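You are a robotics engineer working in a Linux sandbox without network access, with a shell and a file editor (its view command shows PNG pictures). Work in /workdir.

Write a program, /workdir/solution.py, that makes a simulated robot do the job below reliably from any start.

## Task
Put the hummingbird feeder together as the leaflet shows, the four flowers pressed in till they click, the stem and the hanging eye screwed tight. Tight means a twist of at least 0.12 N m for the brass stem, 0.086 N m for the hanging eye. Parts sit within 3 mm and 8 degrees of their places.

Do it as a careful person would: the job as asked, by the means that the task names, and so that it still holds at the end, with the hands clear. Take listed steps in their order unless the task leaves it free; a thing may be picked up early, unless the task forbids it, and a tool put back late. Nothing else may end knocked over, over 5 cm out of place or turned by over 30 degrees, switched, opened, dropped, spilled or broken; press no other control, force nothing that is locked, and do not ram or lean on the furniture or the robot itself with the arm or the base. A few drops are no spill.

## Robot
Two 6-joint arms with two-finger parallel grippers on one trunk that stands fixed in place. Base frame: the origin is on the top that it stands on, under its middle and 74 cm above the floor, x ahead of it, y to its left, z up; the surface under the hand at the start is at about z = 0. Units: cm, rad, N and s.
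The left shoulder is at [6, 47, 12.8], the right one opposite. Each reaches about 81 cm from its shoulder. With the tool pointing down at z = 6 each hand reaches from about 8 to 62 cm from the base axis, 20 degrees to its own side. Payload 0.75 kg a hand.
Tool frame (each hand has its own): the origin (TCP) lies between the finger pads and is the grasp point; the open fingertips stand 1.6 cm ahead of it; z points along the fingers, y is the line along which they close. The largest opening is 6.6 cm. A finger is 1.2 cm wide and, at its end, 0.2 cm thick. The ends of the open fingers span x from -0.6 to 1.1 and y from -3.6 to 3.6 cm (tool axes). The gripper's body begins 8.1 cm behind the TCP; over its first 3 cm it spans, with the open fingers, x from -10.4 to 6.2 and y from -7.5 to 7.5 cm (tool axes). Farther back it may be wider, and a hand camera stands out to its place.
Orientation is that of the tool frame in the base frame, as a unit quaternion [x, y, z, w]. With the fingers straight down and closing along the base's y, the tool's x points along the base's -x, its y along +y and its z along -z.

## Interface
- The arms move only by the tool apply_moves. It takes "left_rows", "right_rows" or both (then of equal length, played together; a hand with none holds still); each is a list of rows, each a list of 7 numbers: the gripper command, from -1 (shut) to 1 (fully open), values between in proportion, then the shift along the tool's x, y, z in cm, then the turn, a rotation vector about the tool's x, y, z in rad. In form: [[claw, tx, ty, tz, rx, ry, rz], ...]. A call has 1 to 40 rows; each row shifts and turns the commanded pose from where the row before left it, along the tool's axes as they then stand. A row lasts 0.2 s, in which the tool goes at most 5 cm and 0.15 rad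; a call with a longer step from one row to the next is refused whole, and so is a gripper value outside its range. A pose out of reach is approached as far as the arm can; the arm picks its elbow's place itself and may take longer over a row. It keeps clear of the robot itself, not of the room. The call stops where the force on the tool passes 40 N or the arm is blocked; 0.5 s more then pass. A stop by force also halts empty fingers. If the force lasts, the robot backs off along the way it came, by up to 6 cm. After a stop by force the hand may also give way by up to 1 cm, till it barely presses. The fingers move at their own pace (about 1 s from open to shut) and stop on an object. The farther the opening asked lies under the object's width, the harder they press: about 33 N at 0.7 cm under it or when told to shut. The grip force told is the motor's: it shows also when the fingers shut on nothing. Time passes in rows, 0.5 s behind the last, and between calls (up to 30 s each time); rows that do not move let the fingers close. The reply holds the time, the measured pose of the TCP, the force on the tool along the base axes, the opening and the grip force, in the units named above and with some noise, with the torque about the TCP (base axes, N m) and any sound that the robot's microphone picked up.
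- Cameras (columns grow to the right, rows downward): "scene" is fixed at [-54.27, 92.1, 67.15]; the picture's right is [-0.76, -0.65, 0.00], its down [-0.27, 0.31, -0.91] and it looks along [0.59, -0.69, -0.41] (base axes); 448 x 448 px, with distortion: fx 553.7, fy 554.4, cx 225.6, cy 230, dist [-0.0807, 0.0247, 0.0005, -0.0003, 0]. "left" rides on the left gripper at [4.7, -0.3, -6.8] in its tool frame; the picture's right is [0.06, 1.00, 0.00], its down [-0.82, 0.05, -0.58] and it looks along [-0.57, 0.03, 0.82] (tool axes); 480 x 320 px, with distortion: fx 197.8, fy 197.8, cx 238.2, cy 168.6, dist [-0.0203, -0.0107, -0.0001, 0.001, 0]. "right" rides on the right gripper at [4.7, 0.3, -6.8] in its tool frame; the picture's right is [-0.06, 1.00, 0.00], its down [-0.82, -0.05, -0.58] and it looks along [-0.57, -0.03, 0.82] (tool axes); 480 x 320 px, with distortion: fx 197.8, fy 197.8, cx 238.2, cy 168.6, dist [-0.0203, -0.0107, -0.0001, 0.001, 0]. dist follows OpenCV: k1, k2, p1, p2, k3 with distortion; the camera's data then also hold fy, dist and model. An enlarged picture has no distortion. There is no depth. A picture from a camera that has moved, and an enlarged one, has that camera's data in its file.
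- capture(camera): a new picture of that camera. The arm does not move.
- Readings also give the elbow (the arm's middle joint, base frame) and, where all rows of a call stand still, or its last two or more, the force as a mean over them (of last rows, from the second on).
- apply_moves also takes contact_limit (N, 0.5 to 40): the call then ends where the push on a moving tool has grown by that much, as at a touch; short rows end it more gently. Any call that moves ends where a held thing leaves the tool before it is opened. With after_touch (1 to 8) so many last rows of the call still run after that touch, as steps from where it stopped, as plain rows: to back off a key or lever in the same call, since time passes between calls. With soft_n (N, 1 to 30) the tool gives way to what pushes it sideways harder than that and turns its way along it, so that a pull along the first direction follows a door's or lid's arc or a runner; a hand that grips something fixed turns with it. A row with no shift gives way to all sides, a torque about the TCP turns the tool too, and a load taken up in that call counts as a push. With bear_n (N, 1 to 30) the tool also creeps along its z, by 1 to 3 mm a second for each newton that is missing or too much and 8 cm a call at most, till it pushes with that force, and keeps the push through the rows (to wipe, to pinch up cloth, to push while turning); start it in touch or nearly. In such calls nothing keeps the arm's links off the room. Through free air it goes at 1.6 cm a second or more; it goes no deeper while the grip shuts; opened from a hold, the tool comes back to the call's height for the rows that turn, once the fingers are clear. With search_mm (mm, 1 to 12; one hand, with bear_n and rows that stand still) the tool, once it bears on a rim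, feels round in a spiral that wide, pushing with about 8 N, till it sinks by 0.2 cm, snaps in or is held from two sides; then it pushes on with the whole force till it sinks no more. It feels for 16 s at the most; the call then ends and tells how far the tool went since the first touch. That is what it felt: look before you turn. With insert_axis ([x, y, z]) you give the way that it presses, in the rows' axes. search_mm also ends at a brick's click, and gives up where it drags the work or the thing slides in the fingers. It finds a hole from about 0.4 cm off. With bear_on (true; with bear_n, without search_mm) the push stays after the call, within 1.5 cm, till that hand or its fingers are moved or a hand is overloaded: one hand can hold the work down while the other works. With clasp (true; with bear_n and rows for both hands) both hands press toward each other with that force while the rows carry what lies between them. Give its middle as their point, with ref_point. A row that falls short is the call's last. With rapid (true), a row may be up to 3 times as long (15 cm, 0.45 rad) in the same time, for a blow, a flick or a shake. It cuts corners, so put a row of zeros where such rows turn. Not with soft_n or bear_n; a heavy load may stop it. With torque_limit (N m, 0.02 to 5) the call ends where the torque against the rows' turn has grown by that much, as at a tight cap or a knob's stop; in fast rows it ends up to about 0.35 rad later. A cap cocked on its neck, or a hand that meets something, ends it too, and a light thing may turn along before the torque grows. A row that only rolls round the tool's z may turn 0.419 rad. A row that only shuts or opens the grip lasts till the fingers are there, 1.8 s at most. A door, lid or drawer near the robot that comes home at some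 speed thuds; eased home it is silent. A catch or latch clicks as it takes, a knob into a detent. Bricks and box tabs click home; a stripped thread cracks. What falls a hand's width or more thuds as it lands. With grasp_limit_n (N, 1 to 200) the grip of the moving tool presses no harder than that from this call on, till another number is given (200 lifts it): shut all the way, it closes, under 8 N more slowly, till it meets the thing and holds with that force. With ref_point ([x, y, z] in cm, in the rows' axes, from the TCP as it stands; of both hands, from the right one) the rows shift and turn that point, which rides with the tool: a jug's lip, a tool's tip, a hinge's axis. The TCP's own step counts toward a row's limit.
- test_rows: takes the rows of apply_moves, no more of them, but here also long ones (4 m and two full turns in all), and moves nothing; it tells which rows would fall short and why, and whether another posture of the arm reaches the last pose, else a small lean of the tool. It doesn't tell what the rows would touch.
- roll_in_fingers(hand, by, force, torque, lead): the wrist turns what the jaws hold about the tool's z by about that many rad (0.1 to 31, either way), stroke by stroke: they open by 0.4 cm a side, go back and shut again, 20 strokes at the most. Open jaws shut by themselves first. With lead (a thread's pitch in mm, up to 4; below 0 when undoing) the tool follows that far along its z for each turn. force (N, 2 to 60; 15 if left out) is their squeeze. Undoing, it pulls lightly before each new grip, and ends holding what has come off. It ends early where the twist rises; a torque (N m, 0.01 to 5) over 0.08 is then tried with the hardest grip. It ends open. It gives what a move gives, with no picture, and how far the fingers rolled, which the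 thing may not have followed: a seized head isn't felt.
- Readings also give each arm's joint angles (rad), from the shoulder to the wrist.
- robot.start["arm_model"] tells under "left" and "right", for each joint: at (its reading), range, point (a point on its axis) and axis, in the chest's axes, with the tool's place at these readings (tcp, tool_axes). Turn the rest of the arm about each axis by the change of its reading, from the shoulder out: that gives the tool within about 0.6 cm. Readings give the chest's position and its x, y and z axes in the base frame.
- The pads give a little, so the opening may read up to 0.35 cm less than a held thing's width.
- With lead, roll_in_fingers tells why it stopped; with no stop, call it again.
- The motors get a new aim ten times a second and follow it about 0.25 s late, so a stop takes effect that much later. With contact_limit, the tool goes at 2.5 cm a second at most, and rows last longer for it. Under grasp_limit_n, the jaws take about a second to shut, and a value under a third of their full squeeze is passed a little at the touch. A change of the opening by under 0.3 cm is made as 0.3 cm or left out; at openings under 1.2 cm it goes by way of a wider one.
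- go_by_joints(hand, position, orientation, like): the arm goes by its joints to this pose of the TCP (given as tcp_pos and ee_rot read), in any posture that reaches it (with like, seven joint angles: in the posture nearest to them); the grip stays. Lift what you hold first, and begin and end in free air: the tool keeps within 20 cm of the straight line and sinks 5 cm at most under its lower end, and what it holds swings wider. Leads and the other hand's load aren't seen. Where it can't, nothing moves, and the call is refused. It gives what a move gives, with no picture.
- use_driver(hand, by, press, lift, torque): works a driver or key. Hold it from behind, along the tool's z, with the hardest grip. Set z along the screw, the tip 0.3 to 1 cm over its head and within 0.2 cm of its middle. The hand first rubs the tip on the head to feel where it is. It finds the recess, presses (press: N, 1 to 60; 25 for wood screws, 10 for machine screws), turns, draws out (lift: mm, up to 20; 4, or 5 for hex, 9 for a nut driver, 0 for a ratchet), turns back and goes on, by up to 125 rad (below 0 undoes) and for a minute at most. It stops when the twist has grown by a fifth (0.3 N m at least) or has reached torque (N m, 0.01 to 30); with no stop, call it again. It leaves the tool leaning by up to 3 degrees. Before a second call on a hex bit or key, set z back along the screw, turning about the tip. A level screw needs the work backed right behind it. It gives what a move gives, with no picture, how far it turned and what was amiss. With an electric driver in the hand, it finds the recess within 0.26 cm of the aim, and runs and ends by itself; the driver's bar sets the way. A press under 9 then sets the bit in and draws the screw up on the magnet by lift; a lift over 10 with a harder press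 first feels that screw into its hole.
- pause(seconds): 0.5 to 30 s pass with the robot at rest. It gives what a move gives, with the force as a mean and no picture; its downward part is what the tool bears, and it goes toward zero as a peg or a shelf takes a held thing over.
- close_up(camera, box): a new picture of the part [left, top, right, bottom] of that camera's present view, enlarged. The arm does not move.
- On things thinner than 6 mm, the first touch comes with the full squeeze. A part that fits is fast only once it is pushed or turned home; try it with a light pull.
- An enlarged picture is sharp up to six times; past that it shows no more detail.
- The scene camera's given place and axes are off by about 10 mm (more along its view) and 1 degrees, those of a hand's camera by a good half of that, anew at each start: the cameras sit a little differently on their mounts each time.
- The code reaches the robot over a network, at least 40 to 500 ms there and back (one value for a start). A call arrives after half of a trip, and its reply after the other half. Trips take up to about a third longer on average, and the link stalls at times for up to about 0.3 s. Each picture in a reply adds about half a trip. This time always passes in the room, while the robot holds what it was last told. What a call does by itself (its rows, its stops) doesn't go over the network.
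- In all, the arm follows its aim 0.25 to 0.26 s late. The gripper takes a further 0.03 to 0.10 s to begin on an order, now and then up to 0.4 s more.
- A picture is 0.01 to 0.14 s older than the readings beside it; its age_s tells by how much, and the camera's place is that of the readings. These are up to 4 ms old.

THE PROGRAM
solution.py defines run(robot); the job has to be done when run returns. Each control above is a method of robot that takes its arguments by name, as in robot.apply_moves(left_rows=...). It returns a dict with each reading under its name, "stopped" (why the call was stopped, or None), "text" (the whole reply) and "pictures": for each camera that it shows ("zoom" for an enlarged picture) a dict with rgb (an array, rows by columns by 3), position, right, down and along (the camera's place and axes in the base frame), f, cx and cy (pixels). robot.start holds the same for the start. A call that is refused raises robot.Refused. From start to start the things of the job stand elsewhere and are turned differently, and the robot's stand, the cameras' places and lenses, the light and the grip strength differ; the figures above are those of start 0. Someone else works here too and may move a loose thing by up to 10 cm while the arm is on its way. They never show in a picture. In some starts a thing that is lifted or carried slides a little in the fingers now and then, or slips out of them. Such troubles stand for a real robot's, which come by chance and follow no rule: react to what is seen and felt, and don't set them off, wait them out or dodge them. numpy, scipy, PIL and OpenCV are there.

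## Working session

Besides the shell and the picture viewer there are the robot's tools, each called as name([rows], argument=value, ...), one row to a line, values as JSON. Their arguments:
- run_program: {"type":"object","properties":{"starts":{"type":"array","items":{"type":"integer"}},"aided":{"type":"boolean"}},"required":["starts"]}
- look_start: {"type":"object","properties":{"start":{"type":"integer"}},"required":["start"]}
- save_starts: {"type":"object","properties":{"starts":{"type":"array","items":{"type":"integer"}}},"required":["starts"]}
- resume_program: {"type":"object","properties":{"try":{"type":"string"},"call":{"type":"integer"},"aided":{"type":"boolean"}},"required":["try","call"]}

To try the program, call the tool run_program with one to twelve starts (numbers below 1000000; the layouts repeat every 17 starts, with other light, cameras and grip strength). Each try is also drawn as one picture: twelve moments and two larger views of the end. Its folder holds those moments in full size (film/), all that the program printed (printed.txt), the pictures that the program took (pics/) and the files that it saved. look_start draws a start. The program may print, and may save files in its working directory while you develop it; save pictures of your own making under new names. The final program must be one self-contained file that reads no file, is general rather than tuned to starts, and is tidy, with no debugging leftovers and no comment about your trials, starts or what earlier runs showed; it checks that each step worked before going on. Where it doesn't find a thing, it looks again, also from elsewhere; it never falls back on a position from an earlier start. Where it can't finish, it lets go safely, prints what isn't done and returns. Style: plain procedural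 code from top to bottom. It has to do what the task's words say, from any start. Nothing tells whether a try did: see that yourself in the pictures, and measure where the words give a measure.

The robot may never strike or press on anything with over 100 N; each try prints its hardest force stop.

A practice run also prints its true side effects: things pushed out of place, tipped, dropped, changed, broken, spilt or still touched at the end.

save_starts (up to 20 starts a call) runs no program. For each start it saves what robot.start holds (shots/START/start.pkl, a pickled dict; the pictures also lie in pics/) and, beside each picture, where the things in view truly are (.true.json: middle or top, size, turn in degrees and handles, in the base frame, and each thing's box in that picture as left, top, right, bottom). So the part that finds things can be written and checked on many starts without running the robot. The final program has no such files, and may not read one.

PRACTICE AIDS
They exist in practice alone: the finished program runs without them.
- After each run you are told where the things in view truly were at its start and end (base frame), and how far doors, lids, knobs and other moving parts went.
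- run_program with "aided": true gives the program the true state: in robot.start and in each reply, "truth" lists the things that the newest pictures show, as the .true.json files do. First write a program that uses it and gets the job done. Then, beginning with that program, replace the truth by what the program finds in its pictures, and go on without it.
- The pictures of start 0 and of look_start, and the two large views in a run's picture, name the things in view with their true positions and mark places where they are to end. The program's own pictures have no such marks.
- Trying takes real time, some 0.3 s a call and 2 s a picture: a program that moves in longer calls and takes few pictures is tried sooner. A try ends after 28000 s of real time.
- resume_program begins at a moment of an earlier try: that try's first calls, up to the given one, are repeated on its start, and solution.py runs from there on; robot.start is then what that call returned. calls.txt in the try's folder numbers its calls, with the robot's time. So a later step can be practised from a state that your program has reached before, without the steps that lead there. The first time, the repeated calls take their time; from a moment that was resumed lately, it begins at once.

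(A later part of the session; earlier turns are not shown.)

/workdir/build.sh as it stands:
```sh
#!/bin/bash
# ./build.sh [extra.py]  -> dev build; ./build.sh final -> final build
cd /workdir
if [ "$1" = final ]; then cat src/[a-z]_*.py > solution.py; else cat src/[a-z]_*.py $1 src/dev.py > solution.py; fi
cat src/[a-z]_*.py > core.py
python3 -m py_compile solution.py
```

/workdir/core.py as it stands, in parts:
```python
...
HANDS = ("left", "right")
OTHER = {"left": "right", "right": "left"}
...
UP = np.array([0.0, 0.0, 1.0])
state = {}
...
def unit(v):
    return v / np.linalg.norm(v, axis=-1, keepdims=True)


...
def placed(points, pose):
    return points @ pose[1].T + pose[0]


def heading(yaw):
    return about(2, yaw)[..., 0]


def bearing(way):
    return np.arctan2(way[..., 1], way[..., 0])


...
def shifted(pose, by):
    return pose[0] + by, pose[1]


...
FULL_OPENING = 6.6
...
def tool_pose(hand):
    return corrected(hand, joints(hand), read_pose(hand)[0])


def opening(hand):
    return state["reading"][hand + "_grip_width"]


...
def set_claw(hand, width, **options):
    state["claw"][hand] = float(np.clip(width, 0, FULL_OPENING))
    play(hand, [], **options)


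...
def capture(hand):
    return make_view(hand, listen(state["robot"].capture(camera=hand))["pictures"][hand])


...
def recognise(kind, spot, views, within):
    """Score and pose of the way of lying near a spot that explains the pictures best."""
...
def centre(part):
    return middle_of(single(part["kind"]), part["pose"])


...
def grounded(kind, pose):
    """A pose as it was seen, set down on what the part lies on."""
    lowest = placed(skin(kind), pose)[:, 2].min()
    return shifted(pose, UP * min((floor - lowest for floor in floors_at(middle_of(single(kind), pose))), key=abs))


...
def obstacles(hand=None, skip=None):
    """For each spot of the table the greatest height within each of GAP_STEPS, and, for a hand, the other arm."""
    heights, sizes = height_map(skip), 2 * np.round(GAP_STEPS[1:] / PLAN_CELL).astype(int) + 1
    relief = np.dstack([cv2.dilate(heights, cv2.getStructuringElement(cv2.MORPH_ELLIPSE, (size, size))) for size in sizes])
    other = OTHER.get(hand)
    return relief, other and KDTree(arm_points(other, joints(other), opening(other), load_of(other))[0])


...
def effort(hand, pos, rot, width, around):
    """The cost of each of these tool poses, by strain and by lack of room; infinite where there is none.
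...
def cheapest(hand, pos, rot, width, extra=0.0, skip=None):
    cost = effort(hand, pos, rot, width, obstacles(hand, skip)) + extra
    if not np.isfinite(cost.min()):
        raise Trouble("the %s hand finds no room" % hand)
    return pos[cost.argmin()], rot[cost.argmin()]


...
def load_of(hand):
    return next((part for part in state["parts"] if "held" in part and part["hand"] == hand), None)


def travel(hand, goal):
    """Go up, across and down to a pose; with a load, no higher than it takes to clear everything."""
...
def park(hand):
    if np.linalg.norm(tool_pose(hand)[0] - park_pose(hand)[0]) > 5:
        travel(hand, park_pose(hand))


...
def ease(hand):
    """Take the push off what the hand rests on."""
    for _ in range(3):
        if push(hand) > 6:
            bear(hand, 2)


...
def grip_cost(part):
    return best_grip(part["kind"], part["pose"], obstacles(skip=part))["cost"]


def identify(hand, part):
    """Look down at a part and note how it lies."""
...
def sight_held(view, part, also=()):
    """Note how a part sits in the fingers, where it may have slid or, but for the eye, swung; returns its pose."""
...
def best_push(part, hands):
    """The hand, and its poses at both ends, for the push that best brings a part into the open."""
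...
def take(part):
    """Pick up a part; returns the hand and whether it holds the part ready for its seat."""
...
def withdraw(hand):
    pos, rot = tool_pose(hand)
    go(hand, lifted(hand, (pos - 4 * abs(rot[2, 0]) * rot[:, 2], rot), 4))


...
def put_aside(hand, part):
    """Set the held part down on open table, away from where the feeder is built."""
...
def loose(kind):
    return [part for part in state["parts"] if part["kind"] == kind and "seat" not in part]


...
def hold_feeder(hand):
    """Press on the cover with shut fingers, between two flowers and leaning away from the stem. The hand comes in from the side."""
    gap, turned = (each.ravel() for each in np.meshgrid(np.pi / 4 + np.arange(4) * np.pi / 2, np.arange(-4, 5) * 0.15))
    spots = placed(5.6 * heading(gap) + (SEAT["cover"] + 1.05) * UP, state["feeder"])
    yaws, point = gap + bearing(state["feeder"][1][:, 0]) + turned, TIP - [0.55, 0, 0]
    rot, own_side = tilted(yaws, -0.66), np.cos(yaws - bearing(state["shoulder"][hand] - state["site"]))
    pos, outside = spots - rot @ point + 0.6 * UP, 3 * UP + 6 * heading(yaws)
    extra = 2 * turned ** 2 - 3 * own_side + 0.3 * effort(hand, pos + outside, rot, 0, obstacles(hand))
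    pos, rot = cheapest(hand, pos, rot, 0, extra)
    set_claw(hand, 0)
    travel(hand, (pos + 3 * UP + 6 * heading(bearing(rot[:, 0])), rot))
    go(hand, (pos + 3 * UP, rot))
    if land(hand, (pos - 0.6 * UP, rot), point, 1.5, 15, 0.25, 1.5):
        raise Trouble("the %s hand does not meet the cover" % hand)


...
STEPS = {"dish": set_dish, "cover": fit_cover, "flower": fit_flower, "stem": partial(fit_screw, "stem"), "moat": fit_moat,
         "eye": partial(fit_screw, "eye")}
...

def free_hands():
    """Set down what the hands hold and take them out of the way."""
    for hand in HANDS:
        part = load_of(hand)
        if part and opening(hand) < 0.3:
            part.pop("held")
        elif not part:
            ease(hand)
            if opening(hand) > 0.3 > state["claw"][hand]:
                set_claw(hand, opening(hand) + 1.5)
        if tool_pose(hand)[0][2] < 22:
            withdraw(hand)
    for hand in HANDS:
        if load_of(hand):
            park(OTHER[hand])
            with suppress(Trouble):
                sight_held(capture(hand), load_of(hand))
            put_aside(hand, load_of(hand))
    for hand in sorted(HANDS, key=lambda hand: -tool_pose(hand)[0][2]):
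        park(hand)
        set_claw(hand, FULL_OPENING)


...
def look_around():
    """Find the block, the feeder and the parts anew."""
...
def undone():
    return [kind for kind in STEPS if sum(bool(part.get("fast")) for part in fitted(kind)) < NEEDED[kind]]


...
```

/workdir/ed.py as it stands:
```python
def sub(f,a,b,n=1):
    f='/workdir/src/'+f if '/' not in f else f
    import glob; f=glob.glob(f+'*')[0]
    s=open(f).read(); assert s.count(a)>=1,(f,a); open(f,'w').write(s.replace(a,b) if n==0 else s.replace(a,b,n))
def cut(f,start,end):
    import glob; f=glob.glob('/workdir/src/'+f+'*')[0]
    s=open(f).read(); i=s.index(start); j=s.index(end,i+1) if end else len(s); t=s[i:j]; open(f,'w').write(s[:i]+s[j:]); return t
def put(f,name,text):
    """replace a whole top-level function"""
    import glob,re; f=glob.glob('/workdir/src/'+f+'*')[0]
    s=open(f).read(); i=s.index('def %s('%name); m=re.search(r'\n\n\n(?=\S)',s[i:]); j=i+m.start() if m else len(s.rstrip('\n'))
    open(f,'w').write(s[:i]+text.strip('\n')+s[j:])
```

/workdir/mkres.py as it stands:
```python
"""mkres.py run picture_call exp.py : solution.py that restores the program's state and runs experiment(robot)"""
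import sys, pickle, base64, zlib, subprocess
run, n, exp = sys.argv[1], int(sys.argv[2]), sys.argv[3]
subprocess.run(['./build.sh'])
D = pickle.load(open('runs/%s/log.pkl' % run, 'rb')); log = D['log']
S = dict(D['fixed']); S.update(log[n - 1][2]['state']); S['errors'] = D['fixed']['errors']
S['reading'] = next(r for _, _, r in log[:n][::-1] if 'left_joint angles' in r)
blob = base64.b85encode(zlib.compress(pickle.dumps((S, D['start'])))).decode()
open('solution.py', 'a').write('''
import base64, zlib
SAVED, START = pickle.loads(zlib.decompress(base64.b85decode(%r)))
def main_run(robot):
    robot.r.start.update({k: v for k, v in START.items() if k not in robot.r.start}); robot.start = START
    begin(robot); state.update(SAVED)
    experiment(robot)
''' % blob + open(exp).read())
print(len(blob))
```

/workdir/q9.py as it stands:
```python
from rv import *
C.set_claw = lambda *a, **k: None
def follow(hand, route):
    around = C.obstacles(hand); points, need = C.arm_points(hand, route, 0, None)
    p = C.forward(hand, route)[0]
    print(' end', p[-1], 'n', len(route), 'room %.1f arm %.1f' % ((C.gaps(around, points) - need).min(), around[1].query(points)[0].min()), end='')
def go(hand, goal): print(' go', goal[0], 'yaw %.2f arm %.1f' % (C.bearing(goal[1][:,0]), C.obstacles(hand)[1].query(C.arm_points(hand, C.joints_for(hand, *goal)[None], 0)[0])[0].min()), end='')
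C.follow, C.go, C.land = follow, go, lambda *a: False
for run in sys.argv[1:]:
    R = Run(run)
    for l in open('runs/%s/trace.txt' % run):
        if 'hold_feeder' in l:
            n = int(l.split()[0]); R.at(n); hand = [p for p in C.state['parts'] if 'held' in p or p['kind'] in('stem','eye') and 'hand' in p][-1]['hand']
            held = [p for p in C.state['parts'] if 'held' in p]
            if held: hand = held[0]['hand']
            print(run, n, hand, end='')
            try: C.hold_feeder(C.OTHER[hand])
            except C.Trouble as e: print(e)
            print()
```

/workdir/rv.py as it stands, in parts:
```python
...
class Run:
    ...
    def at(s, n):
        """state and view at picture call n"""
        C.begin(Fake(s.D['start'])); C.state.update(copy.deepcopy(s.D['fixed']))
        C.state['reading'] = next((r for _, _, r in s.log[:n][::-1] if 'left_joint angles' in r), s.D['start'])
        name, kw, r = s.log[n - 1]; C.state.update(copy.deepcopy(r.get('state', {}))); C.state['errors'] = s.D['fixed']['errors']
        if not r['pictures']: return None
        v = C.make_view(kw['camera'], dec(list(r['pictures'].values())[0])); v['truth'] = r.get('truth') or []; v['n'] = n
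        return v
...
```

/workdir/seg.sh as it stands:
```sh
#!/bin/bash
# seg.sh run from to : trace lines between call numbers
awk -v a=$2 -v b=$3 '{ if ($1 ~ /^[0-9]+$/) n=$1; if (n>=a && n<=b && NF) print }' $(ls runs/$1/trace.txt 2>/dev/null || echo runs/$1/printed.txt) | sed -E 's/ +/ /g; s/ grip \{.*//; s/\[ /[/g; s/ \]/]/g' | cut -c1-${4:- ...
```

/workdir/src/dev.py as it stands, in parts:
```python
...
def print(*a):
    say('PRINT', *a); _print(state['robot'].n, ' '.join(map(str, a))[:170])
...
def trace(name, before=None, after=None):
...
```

```bash
cd /workdir && python3 - <<'E'
from ed import *
sub('j','''    pos, outside = spots - rot @ point + 0.6 * UP, 3 * UP + 6 * heading(yaws)
    extra = 2 * turned ** 2 - 3 * own_side + 0.3 * effort(hand, pos + outside, rot, 0, obstacles(hand))
    pos, rot = cheapest(hand, pos, rot, 0, extra)
    set_claw(hand, 0)
    travel(hand, (pos + 3 * UP + 6 * heading(bearing(rot[:, 0])), rot))
''','''    pos = spots - rot @ point + 0.6 * UP
    extra = 2 * turned ** 2 - 3 * own_side + 0.3 * effort(hand, pos + 3 * UP + 6 * heading(yaws), rot, 0, obstacles(hand))
    pos, rot = cheapest(hand, pos, rot, 0, extra)
    set_claw(hand, 0)
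    travel(hand, (pos + 3 * UP - 6 * heading(bearing(rot[:, 2])), rot))
''')
E
./build.sh; python3 q9.py 046_start8 046_start4 046_start5 046_start6 046_start9 046_start12 046_start13 035_start{0,14,15,1,3,11}
```

```text
046_start8 423 right end [12.27  9.87 24.15] n 52 room 1.1 arm 2.1 go [12.28 10.19  8.13] yaw -0.66 arm 6.1 go [17.    6.49  8.13] yaw -0.66 arm 2.4
046_start8 529 right end [27.44 13.62 15.15] n 32 room 10.6 arm 7.9 go [26.95 13.74  8.13] yaw -1.78 arm 9.4 go [25.68  7.87  8.13] yaw -1.78 arm 4.3
046_start8 1026 right end [28.4  12.39 15.13] n 30 room 10.6 arm 6.3 go [27.92 12.52  8.13] yaw -1.91 arm 10.7 go [25.91  6.87  8.13] yaw -1.91 arm 5.7
046_start4 485 right end [24.5  11.31 14.56] n 33 room 10.6 arm 7.5 go [24.58 11.12  8.13] yaw -1.86 arm 8.7 go [22.85  5.38  8.13] yaw -1.86 arm 3.3
046_start4 894 right end [25.25 10.21 14.54] n 32 room 10.6 arm 6.2 go [25.33 10.02  8.13] yaw -1.93 arm 10.7 go [23.23  4.39  8.13] yaw -1.93 arm 5.6
046_start5 441 right end [23.43 11.47 14.38] n 35 room 10.6 arm 6.7 go [23.66 11.4   8.13] yaw -1.80 arm 8.3 go [22.28  5.56  8.13] yaw -1.80 arm 3.0
046_start5 778 right end [24.3  10.55 14.35] n 34 room 10.6 arm 6.4 go [24.55 10.49  8.13] yaw -1.85 arm 10.9 go [22.89  4.72  8.13] yaw -1.85 arm 5.5
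046_start6 446 right end [25.08 11.7  13.97] n 33 room 10.6 arm 7.4 go [25.39 11.35  8.13] yaw -1.85 arm 8.7 go [23.74  5.58  8.13] yaw -1.85 arm 3.2
046_start6 786 right end [25.9  10.62 13.89] n 31 room 10.6 arm 6.4 go [26.22 10.23  8.13] yaw -1.97 arm 10.8 go [23.86  4.72  8.13] yaw -1.97 arm 5.6
046_start9 493 right end [23.14 11.02 14.82] n 32 room 10.6 arm 7.5 go [23.12 10.91  8.13] yaw -1.98 arm 9.1 go [20.76  5.39  8.13] yaw -1.98 arm 3.7
046_start9 863 right end [23.26 10.63 14.82] n 33 room 10.6 arm 6.4 go [23.24 10.52  8.13] yaw -1.94 arm 11.0 go [21.08  4.93  8.13] yaw -1.94 arm 5.7
046_start12 517 right end [22.57 13.02 14.17] n 34 room 10.6 arm 6.8 go [23.   12.55  8.13] yaw -1.82 arm 8.8 go [21.51  6.74  8.13] yaw -1.82 arm 3.3
046_start12 896 right end [23.33 12.21 14.14] n 33 room 10.6 arm 6.4 go [23.78 11.73  8.13] yaw -1.89 arm 10.9 go [21.92  6.03  8.13] yaw -1.89 arm 5.5
046_start13 392 right end [23.7  10.93 15.14] n 32 room 10.6 arm 7.6 go [24.28 10.74  8.13] yaw -1.92 arm 8.9 go [22.24  5.09  8.13] yaw -1.92 arm 3.2
046_start13 769 right end [24.36 10.32 15.14] n 32 room 10.6 arm 6.4 go [24.93 10.11  8.13] yaw -1.93 arm 10.9 go [22.82  4.5   8.13] yaw -1.93 arm 5.6
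035_start0 692 right end [21.85 12.64 15.19] n 37 room 10.6 arm 7.0 go [22.45 12.27  8.13] yaw -1.70 arm 8.7 go [21.69  6.32  8.13] yaw -1.70 arm 3.5
035_start0 1090 right end [23.75 11.46 15.38] n 33 room 10.6 arm 6.2 go [24.34 11.1   8.13] yaw -1.90 arm 10.7 go [22.41  5.42  8.13] yaw -1.90 arm 5.5
035_start14 582 right end [20.77 14.89 14.48] n 35 room 10.6 arm 7.4 go [21.05 14.6   8.13] yaw -1.80 arm 9.0 go [19.67  8.76  8.13] yaw -1.80 arm 3.4
035_start14 935 right end [21.9  14.02 14.44] n 32 room 10.6 arm 6.6 go [22.2  13.7   8.13] yaw -1.93 arm 11.1 go [20.09  8.08  8.13] yaw -1.93 arm 5.6
035_start15 470 right end [25.95 12.47 15.1 ] n 33 room 10.6 arm 6.6 go [25.75 12.56  8.13] yaw -1.80 arm 8.5 go [24.4   6.72  8.13] yaw -1.80 arm 3.1
035_start15 877 left end [13.2  -8.11 21.84] n 53 room 1.5 arm 3.3 go [13.22 -8.61  8.13] yaw 0.78 arm 11.8 go [17.48 -4.38  8.13] yaw 0.78 arm 6.5
035_start1 450 right end [24.41 11.35 15.2 ] n 32 room 10.6 arm 7.4 go [24.46 11.36  8.13] yaw -1.91 arm 8.9 go [22.49  5.69  8.13] yaw -1.91 arm 3.3
035_start1 783 right end [25.63  9.69 15.24] n 29 room 10.6 arm 6.8 go [25.69  9.73  8.13] yaw -2.13 arm 11.1 go [22.52  4.63  8.13] yaw -2.13 arm 5.7
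035_start3 397 right end [26.28 10.17 15.15] n 31 room 10.6 arm 7.5 go [26.05 10.53  8.13] yaw -1.94 arm 8.8 go [23.88  4.93  8.13] yaw -1.94 arm 3.5
035_start3 701 right end [26.94  8.98 15.12] n 30 room 10.6 arm 6.4 go [26.72  9.34  8.13] yaw -2.03 arm 10.8 go [24.05  3.97  8.13] yaw -2.03 arm 5.6
035_start11 498 right end [24.35 11.13 14.99] n 33 room 10.6 arm 7.6 go [24.61 11.18  8.13] yaw -1.90 arm 8.9 go [22.66  5.5   8.13] yaw -1.90 arm 3.5
035_start11 882 right end [25.18 10.05 15.  ] n 31 room 10.6 arm 6.5 go [25.44 10.1   8.13] yaw -2.00 arm 10.9 go [22.94  4.64  8.13] yaw -2.00 arm 5.6
035_start11 1019 right end [24.34  9.9  14.99] n 34 room 10.6 arm 6.3 go [24.61  9.94  8.13] yaw -1.86 arm 10.7 go [22.89  4.19  8.13] yaw -1.86 arm 5.6
```

```bash
cd /workdir && python3 - <<'E'
from ed import *
put('z','free_hands','''def highest_first():
    return sorted(HANDS, key=lambda hand: -tool_pose(hand)[0][2])


def free_hands():
    """Set down what the hands hold and take them out of the way."""
    for hand in highest_first():
        part, pos = load_of(hand), tool_pose(hand)[0]
        if part and opening(hand) < 0.3:
            part.pop("held")
        elif not part:
            ease(hand)
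            if opening(hand) > 0.07 and state["claw"][hand] == 0:
                set_claw(hand, opening(hand) + 2.5)
        if pos[2] < 22 or np.linalg.norm(pos - tool_pose(OTHER[hand])[0]) < 20:
            withdraw(hand)
    for hand in HANDS:
        if load_of(hand):
            park(OTHER[hand])
            with suppress(Trouble):
                sight_held(capture(hand), load_of(hand))
            put_aside(hand, load_of(hand))
    for hand in highest_first():
        park(hand)
        set_claw(hand, FULL_OPENING)
''')
E
./build.sh; cat > q8.py <<'E'
from rv import *
import time
R=Run('046_start10'); v=R.at(486)
p=[p for p in C.state['parts'] if p['kind']=='flower' and abs(C.centre(p)[0]-44.8)<1][0]
p['pose']=C.grounded('flower',C.recognise('flower',C.centre(p),[v],2.6)[1]); print(C.centre(p),p['pose'][1][:,2], C.grip_cost(p))
for i in range(4):
    t=time.time(); h,a,b=C.best_push(p,C.HANDS); print(h,C.placed(C.TIP,a),C.placed(C.TIP,b),a[1][:,2],time.time()-t)
    p['pose']=C.shifted(p['pose'],4*C.unit(b[0]-a[0])); print(C.centre(p), C.grip_cost(p))
    if np.isfinite(C.grip_cost(p)): break
E
python3 q8.py
cat > x52.py <<'E'

def experiment(robot):
    p = [p for p in state['parts'] if p['kind'] == 'flower' and abs(centre(p)[0] - 44.8) < 1][0]
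    identify('right', p)
    for other in loose('flower'):
        if other is not p: state['parts'].remove(other) if False else None
    hand, ready = take(p)
    if not ready: put_aside(hand, p)
    else: put_aside(hand, p)
    state['parts'] = [q for q in state['parts'] if not (q['kind'] == 'flower' and 'seat' not in q and q is not p and centre(q)[0] < 50)]
    far = [q for q in loose('flower') if q is not p][0]
    hand, ready = take(far); put_aside(hand, far)
E
python3 mkres.py 046_start10 486 x52.py
```

```text
[44.5  -6.98  1.29] [0.31 0.94 0.15] inf
left [46.29 -4.75  0.6 ] [42.6  -8.45  0.6 ] [ 0.4  -0.4  -0.83] 0.3614804744720459
[41.67 -9.81  1.29] 14.725742899491431
21065
```

resume_program(try="046_start10", call=486, aided=true)

```text
start 10: the program ran to its end; ended at 995 s after 2 calls; force stops 1, the hardest at 197 N; side effects: hf flower3 on the floor; picture: runs/052_start10/film.png
truly, at the start (base frame, cm): nectar dish middle [28.5, 10.6, 3.0], turned 154.0 degrees; feeder cover middle [31.3, 41.4, 1.4], turned -100.0 degrees; ant moat middle [43.1, 6.4, 1.0], turned 172.0 degrees; feeder flower middle [26.2, -4.5, 1.1], turned -30.0 degrees; feeder flower middle [13.8, -19.8, 1.1], turned -19.0 degrees; feeder flower middle [44.3, -10.6, 1.1], turned -151.0 degrees; feeder flower middle [35.3, -3.6, 1.1], turned -101.0 degrees; brass stem middle [31.1, -15.7, 7.3], turned 95.0 degrees; hanging eye middle [15.2, -0.8, 0.7], turned 180.0 degrees; small drying block middle [28.7, -20.0, 1.3], turned -85.0 degrees; feeder leaflet middle [60.4, 3.8, 13.3], turned -96.0 degrees
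truly, at the end (base frame, cm): nectar dish middle [11.9, 9.2, 3.0], turned -105.0 degrees; feeder cover middle [12.0, 9.3, 3.5], turned -61.0 degrees; ant moat middle [43.1, 6.4, 1.0], turned 172.0 degrees; feeder flower middle [9.7, 13.4, 3.4], turned -121.0 degrees; feeder flower middle [51.3, 16.1, 0.9], turned -91.0 degrees; feeder flower middle [44.6, -6.8, 0.9], turned -162.0 degrees; brass stem middle [31.1, -15.7, 7.3], turned 95.0 degrees; hanging eye middle [4.4, -19.8, 2.2], turned 120.0 degrees; small drying block middle [28.7, -20.0, 1.3], turned -85.0 degrees; feeder leaflet middle [60.4, 3.8, 13.3], turned -96.0 degrees
2 run:2125 > main_run:2139 > experiment:2143 > identify:1279 Trouble('the flower is not where it was')
2 calls 2 real 5 cpu 5 clock 991.7
```

```bash
cd /workdir && ./seg.sh 052_start10 0 1000 200
```

```text
 2 992 PRINT run:2125 > main_run:2139 > experiment:2143 > identify:1279 Trouble('the flower is not where it was')
```

```bash
cd /workdir && cat > xloop.py <<'E'

def experiment(robot):
    in_order = False; state['setbacks'] = 0
    while undone() and state["setbacks"] < 4:
        try:
            if not in_order:
                free_hands()
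                look_around()
            in_order = True
            STEPS[undone()[0]]()
        except (Trouble, robot.Refused) as trouble:
            print("Setback:", trouble)
            state["setbacks"] += 1
            in_order = False
            if 'is to be seen' in str(trouble): break
    free_hands()
E
python3 mkres.py 046_start10 486 xloop.py
```

```text
21065
```

resume_program(try="046_start10", call=486, aided=true)

```text
start 10: the program ran to its end; ended at 1910 s after 367 calls; force stops 0; side effects: hf flower3 on the floor; picture: runs/053_start10/film.png
truly, at the start (base frame, cm): nectar dish middle [28.5, 10.6, 3.0], turned 154.0 degrees; feeder cover middle [31.3, 41.4, 1.4], turned -100.0 degrees; ant moat middle [43.1, 6.4, 1.0], turned 172.0 degrees; feeder flower middle [26.2, -4.5, 1.1], turned -30.0 degrees; feeder flower middle [13.8, -19.8, 1.1], turned -19.0 degrees; feeder flower middle [44.3, -10.6, 1.1], turned -151.0 degrees; feeder flower middle [35.3, -3.6, 1.1], turned -101.0 degrees; brass stem middle [31.1, -15.7, 7.3], turned 95.0 degrees; hanging eye middle [15.2, -0.8, 0.7], turned 180.0 degrees; small drying block middle [28.7, -20.0, 1.3], turned -85.0 degrees; feeder leaflet middle [60.4, 3.8, 13.3], turned -96.0 degrees
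truly, at the end (base frame, cm): nectar dish middle [11.9, 9.2, 3.0], turned -105.0 degrees; feeder cover middle [11.9, 9.3, 3.5], turned -60.0 degrees; ant moat middle [43.1, 6.4, 1.0], turned 172.0 degrees; feeder flower middle [9.5, 13.4, 3.4], turned -120.0 degrees; feeder flower middle [51.3, 16.1, 0.9], turned -91.0 degrees; feeder flower middle [15.9, 11.7, 3.4], turned -16.0 degrees; brass stem middle [31.1, -15.7, 7.3], turned 95.0 degrees; hanging eye middle [4.4, -19.8, 2.2], turned 120.0 degrees; small drying block middle [28.7, -20.0, 1.3], turned -85.0 degrees
200 Setback: no hand can get at the flower
257 Setback: no hand can get at the flower
311 Setback: no hand can get at the flower
365 Setback: no hand can get at the flower
367 calls 367 real 714 cpu 74 clock 1909.8
```

```bash
cd /workdir && ./seg.sh 053_start10 0 1000 200 | grep -v "sight_\|sink\|aim:"
```

```text
 0 992 free_hands =====
 4 1008 look_around =====
 56 1150 look_around: cover0[12 9] dish0[12 9] flower0[14 5] flower0[10 13] moat1[43 7] stem0[31 -16] flower53[45 -7] flower54[51 16] eye2[5 -20]
 56 1150 set_flower =====
 56 1150 take flower
 56 1150 nudge flower
 56 1150 best_push: left [46.34 -3.86 2.05] [42.41 -7.8 2.05]
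 61 1176 identify: left 1.44 flower [44.88 -6.59 1.05] t52 | true t52 err [0.28 0.21 0.15]
 61 1176 best_push: left [46.34 -3.73 2.06] [42.35 -7.71 2.06]
 86 1226 identify: left 1.66 flower [41.38 -8.94 1.01] t53 | true t53 err [0.28 0.26 0.11]
 93 1252 identify: right 1.34 flower [41.37 -9.05 0.85] t52 | true t53 err [0.27 0.15 -0.05]
 116 1285 take: R tip [42.19 -8.04 5.] push -2.0 w 2.65 False skew 0.92 foot [1.74 -0.05 2.06]
 116 1285 put_down flower
 136 1324 put_down: flower [22.02 -2.03 1.1] t0 | true t0 err [0.22 -0.03 0.]
 136 1324 take flower
 144 1349 identify: left 1.66 flower [22.08 -1.8 1.17] t0 | true t0 err [0.28 0.2 0.07]
 163 1374 take: L tip [22.11 -2.17 3.94] push -4.4 w 2.71 True skew 0.00 foot [0.16 -0.01 2.75]
 163 1374 enter flower
 179 1402 press_flower =====
 196 1425 heard: snap
 200 1432 set_flower =====
 200 1432 take flower
 200 1432 nudge flower
 200 1432 PRINT Setback: no hand can get at the flower
 200 1432 free_hands =====
 205 1445 look_around =====
 257 1587 look_around: cover0[12 9] dish0[12 9] flower0[14 5] flower0[10 13] flower0[16 12] moat1[43 7] stem0[31 -16] flower179[51 16] eye2[5 -20]
 257 1587 set_flower =====
 257 1587 take flower
 257 1587 nudge flower
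 257 1587 PRINT Setback: no hand can get at the flower
 257 1587 free_hands =====
 259 1602 look_around =====
 311 1743 look_around: cover0[12 9] dish0[12 9] flower0[14 5] flower0[10 13] flower0[16 12] moat1[43 7] stem0[31 -16] flower53[51 16] eye2[5 -20]
 311 1743 set_flower =====
 311 1743 take flower
 311 1743 nudge flower
 311 1743 PRINT Setback: no hand can get at the flower
 311 1743 free_hands =====
 313 1755 look_around =====
 365 1897 look_around: cover0[12 9] dish0[12 9] flower0[14 5] flower0[10 13] flower0[16 12] moat1[43 7] stem0[31 -16] flower54[51 16] eye2[5 -20]
 365 1897 set_flower =====
 365 1897 take flower
 365 1897 nudge flower
 365 1897 PRINT Setback: no hand can get at the flower
 365 1897 free_hands =====
```

```bash
cd /workdir && for s in 4 5 6 8 9 12 13; do echo "== $s"; python3 - <<E
import re
L=open('runs/046_start$s/trace.txt').read().splitlines()
out=[];
for l in L:
    w=l.split()
    if len(w)<3: continue
    if w[2] in('tighten_stem','tighten_eye','screw_down'): out.append('\n  '+w[0]+' '+w[2])
    elif w[2]=='twist:': out.append(w[3]+('/'+w[w.index('w')+1] if float(w[w.index('w')+1])>2 else ''))
    elif w[2]=='swing_round:': out.append('['+w[3]+']')
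    elif w[2]=='roll:': out.append('q'+w[4]+':'+w[6])
    elif w[2]=='in_line:': out.append('\n  in_line '+w[3]+' '+w[5])
    elif w[2]=='heard:' and w[3]!='snap': out.append('\n  '+w[0]+' '+' '.join(w[2:]))
print(' '.join(out))
E
done
```

```text
== 4

  517 screw_down q2.32:0.11 q2.32:0.05 q2.33:0.03 q2.33:0.08 q2.33:0.04 q2.33:0.07 q2.33:0.05 q2.32:0.08 q-1.27:-0.13 q-2.19:-0.12 
  687 tighten_stem 0.06/2.72 0.17/2.74 0.17/2.74 0.14/2.74 0.09/2.70 -0.10/2.65 -0.10/2.57 0.18/2.56 0.34/2.54 0.50/2.56 [True] 
  in_line True 15.92 
  944 screw_down q1.60:0.07 q1.98:0.05 q1.96:0.06 q1.97:0.01 q1.94:0.08 q1.96:0.07 q1.97:0.06 q1.98:0.07 q1.97:0.04 q1.95:0.08 q1.96:0.07 q1.94:0.06 q-0.90:-0.15 q-0.83:-0.17 
  1256 tighten_eye 0.12 0.16 0.21 0.19 0.20 0.20 0.23 0.23 0.25
== 5

  477 screw_down q2.25:0.09 q2.27:0.05 q2.27:0.11 q2.28:0.06 q2.27:0.08 q2.27:0.08 q2.27:0.06 q2.27:0.05 q-1.30:-0.10 q-2.13:-0.09 
  610 tighten_stem -0.04/2.73 -0.10/2.69 -0.15/2.62 -0.17/2.55 -0.01/2.55 0.11/2.55 0.19/2.55 0.23/2.55 0.29/2.55 0.38/2.55 0.49/2.59 [True] 
  in_line True 15.93 
  820 screw_down q1.55:0.08 q1.97:0.07 q1.97:0.04 q1.98:0.05 q1.98:0.08 q1.97:0.03 q1.95:0.02 q1.94:0.07 q1.93:0.06 q1.92:0.05 q1.90:0.12 q1.90:0.09 q-0.96:-0.16 q-0.89:-0.16 
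  1105 tighten_eye 0.15 0.17 0.22 0.22 0.21 0.25
== 6

  481 screw_down q2.29:0.07 q2.31:0.07 q2.32:0.06 q2.32:0.08 q2.32:0.05 q2.32:0.07 q2.33:0.02 q2.32:0.06 q-1.33:-0.18 q-2.22:-0.12 
  620 tighten_stem -0.15/2.63 -0.13/2.57 0.05/2.56 0.34/2.56 0.26/2.56 0.21/2.56 0.27/2.61 0.29/2.66 [True] 
  in_line True 15.99 
  822 screw_down q1.58:0.08 q1.98:0.05 q1.96:0.06 q1.97:0.06 q1.96:0.05 q1.96:0.03 q1.94:0.04 q1.93:0.01 q1.95:0.06 q1.93:0.07 q1.94:0.05 q1.95:0.09 q-0.93:-0.17 q-0.85:-0.20 
  1125 tighten_eye 0.16 0.20 0.22 0.20 0.22 0.20 0.24 0.25
== 8

  565 screw_down q2.34:0.07 q2.34:0.02 q2.35:0.07 q2.34:0.01 q2.34:0.06 q2.34:0.05 q2.34:0.10 q2.34:0.04 q-0.86:-0.14 q-2.16:-0.14 
  822 tighten_stem -0.14/2.65 -0.07/2.60 -0.04/2.55 0.12/2.55 0.13/2.55 0.21/2.55 0.25/2.58 0.29/2.62 [True] 
  in_line True 15.95 
  1072 screw_down q1.61:0.08 q1.20:0.06 q1.18:0.06 q1.17:0.04 q1.15:0.05 q1.15:0.05 q1.13:0.05 q1.12:0.09 q1.11:0.05 q1.08:0.06 q1.12:0.06 q1.10:0.05 q-1.64:-0.20 q-1.56:-0.24 
  1330 tighten_eye 0.06 0.14 0.17 0.18 0.28 0.29
== 9

  528 screw_down q2.34:0.10 q2.36:0.07 q2.36:0.07 q2.36:0.06 q2.37:0.08 q2.37:0.07 q2.36:0.01 q2.35:0.08 q-1.26:-0.16 q-2.18:-0.05 
  702 tighten_stem -0.01/2.57 -0.03/2.54 -0.02/2.54 0.06/2.54 0.19/2.54 0.23/2.54 0.33/2.54 0.44/2.54 [True] 
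  in_line True 16.01 
  901 screw_down q1.62:0.04 q2.01:0.06 q2.02:0.05 q2.02:0.07 q2.00:0.08 q2.00:0.07 q1.99:0.09 q1.97:0.03 q1.97:0.05 q1.97:0.01 q1.97:0.04 q1.97:0.07 q-0.88:-0.06 q-0.81:-0.12 
  1232 tighten_eye 0.15 0.19 0.17 0.23 0.20 0.21 0.28
== 12

  551 screw_down q2.36:0.05 q2.38:0.07 q2.38:0.11 q2.39:0.06 q2.38:0.08 q2.39:0.05 q2.39:0.10 q2.39:0.06 q-1.20:-0.18 q-2.07:-0.18 
  735 tighten_stem 0.03/2.70 -0.07/2.64 -0.16/2.57 0.11/2.57 0.15/2.54 0.32/2.54 0.38/2.54 [True] 
  in_line True 15.97 
  935 screw_down q1.67:0.09 q2.04:0.04 q2.02:0.05 q2.02:0.02 q2.02:0.05 q2.03:0.06 q2.02:0.10 q2.03:0.07 q2.00:0.04 q2.00:0.01 q1.98:0.04 q1.98:0.09 q-0.82:-0.16 q-0.75:-0.23 
  1266 tighten_eye 0.16 0.18 0.27 0.23 0.25
== 13

  426 screw_down q2.20:0.07 q2.21:0.07 q2.21:0.08 q2.21:0.08 q2.21:0.06 q2.21:0.09 q2.21:0.03 q2.20:0.05 q-1.44:-0.18 q-2.33:-0.17 
  572 tighten_stem -0.03/2.70 -0.06/2.67 -0.14/2.60 0.01/2.55 0.14/2.55 0.21/2.55 0.33/2.55 0.42/2.55 [True] 
  in_line True 15.92 
  812 screw_down q1.48:0.02 q1.88:0.07 q1.90:0.07 q1.90:0.08 q1.91:0.05 q1.91:0.02 q1.92:0.02 q1.92:0.04 q1.94:0.01 q1.94:0.04 q1.96:0.08 q1.96:0.06 q-0.91:-0.14 q-0.83:-0.12 
  1118 tighten_eye 0.17 0.19 0.19 0.20 0.24 0.23 0.25
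```

```bash
cd /workdir && ./build.sh && (time timeout 560 python3 dry.py 2>&1 | tail -22 | cut -c1-200); rm -rf src_old_054 && cp -r src src_old_054 && cp solution.py sol_054.py; df -h /workdir | tail -1; du -sh runs
```

```text
-- 6 The feeder is put together.
   site [20.   0.5] calls [919, 2401] 21s Ld Lc Rf Rf Rf Lf Rs sw-0.2 Rm Re97! Re
-- 7 The feeder is put together.
   site [20.  1.] calls [1000, 2809] 27s Lm179! Ld Lc Rf Lf Rf Rf55 Rs sw-0.2 Lm84! Lm Re100! Re
-- 8 The feeder is put together.
   site [22.03  2.58] calls [849, 2261] 20s Lc Rf Rf Lf Rf Rs sw0.0 Lm Re
-- 9 The feeder is put together.
   site [18.  0.] calls [960, 2595] 24s Lf Ld Lc Rf Lf Rf Lf Rs sw-0.2 Rm Re96! Re
-- 10 The feeder is put together.
   site [20. -0.] calls [961, 2668] 26s Rf Re107! Ld Lc Rf Rf Rf Rf Rs sw-0.2 Lm Re
-- 11 The feeder is put together.
   site [19.  1.] calls [951, 2653] 26s Ld Lc Rf Rf Rf Rf179! Rf53 Rs sw-0.2 Lm Re100! Re
-- 12 The feeder is put together.
   site [20.  1.] calls [996, 2578] 28s Lf Lf Ld Lc Lf Rf Lf Lf Rs sw-0.2 Rm Re86! Re
-- 13 The feeder is put together.
   site [20. -0.] calls [950, 2466] 25s Rd Lc Rf Rf Rf Rf Rs sw-0.2 Rm Re103! Re104! Re
-- 14 The feeder is put together.
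   site [17.5  3. ] calls [979, 2839] 27s Lf81! Re88! Ld Lc Rf Rf Rf Lf Rs sw-0.1 Rm Re
-- 15 The feeder is put together.
   site [21.5  0.5] calls [950, 2648] 29s Le99! Ld Lc Rf Rf Rf Rf Rs sw-0.2 Rm Le104! Le
-- 16 The feeder is put together.
   site [18.  -0.5] calls [1028, 2881] 29s Ld Lc Rf Rf Rf Lf Rs sw-0.2 Rm179! Rm84! Rm Re109! Re104! Re
/dev/vda        252G  4.1G   78G   5% /
2.5G	runs
real	7m7.824s
user	6m59.347s
sys	0m8.471s
```

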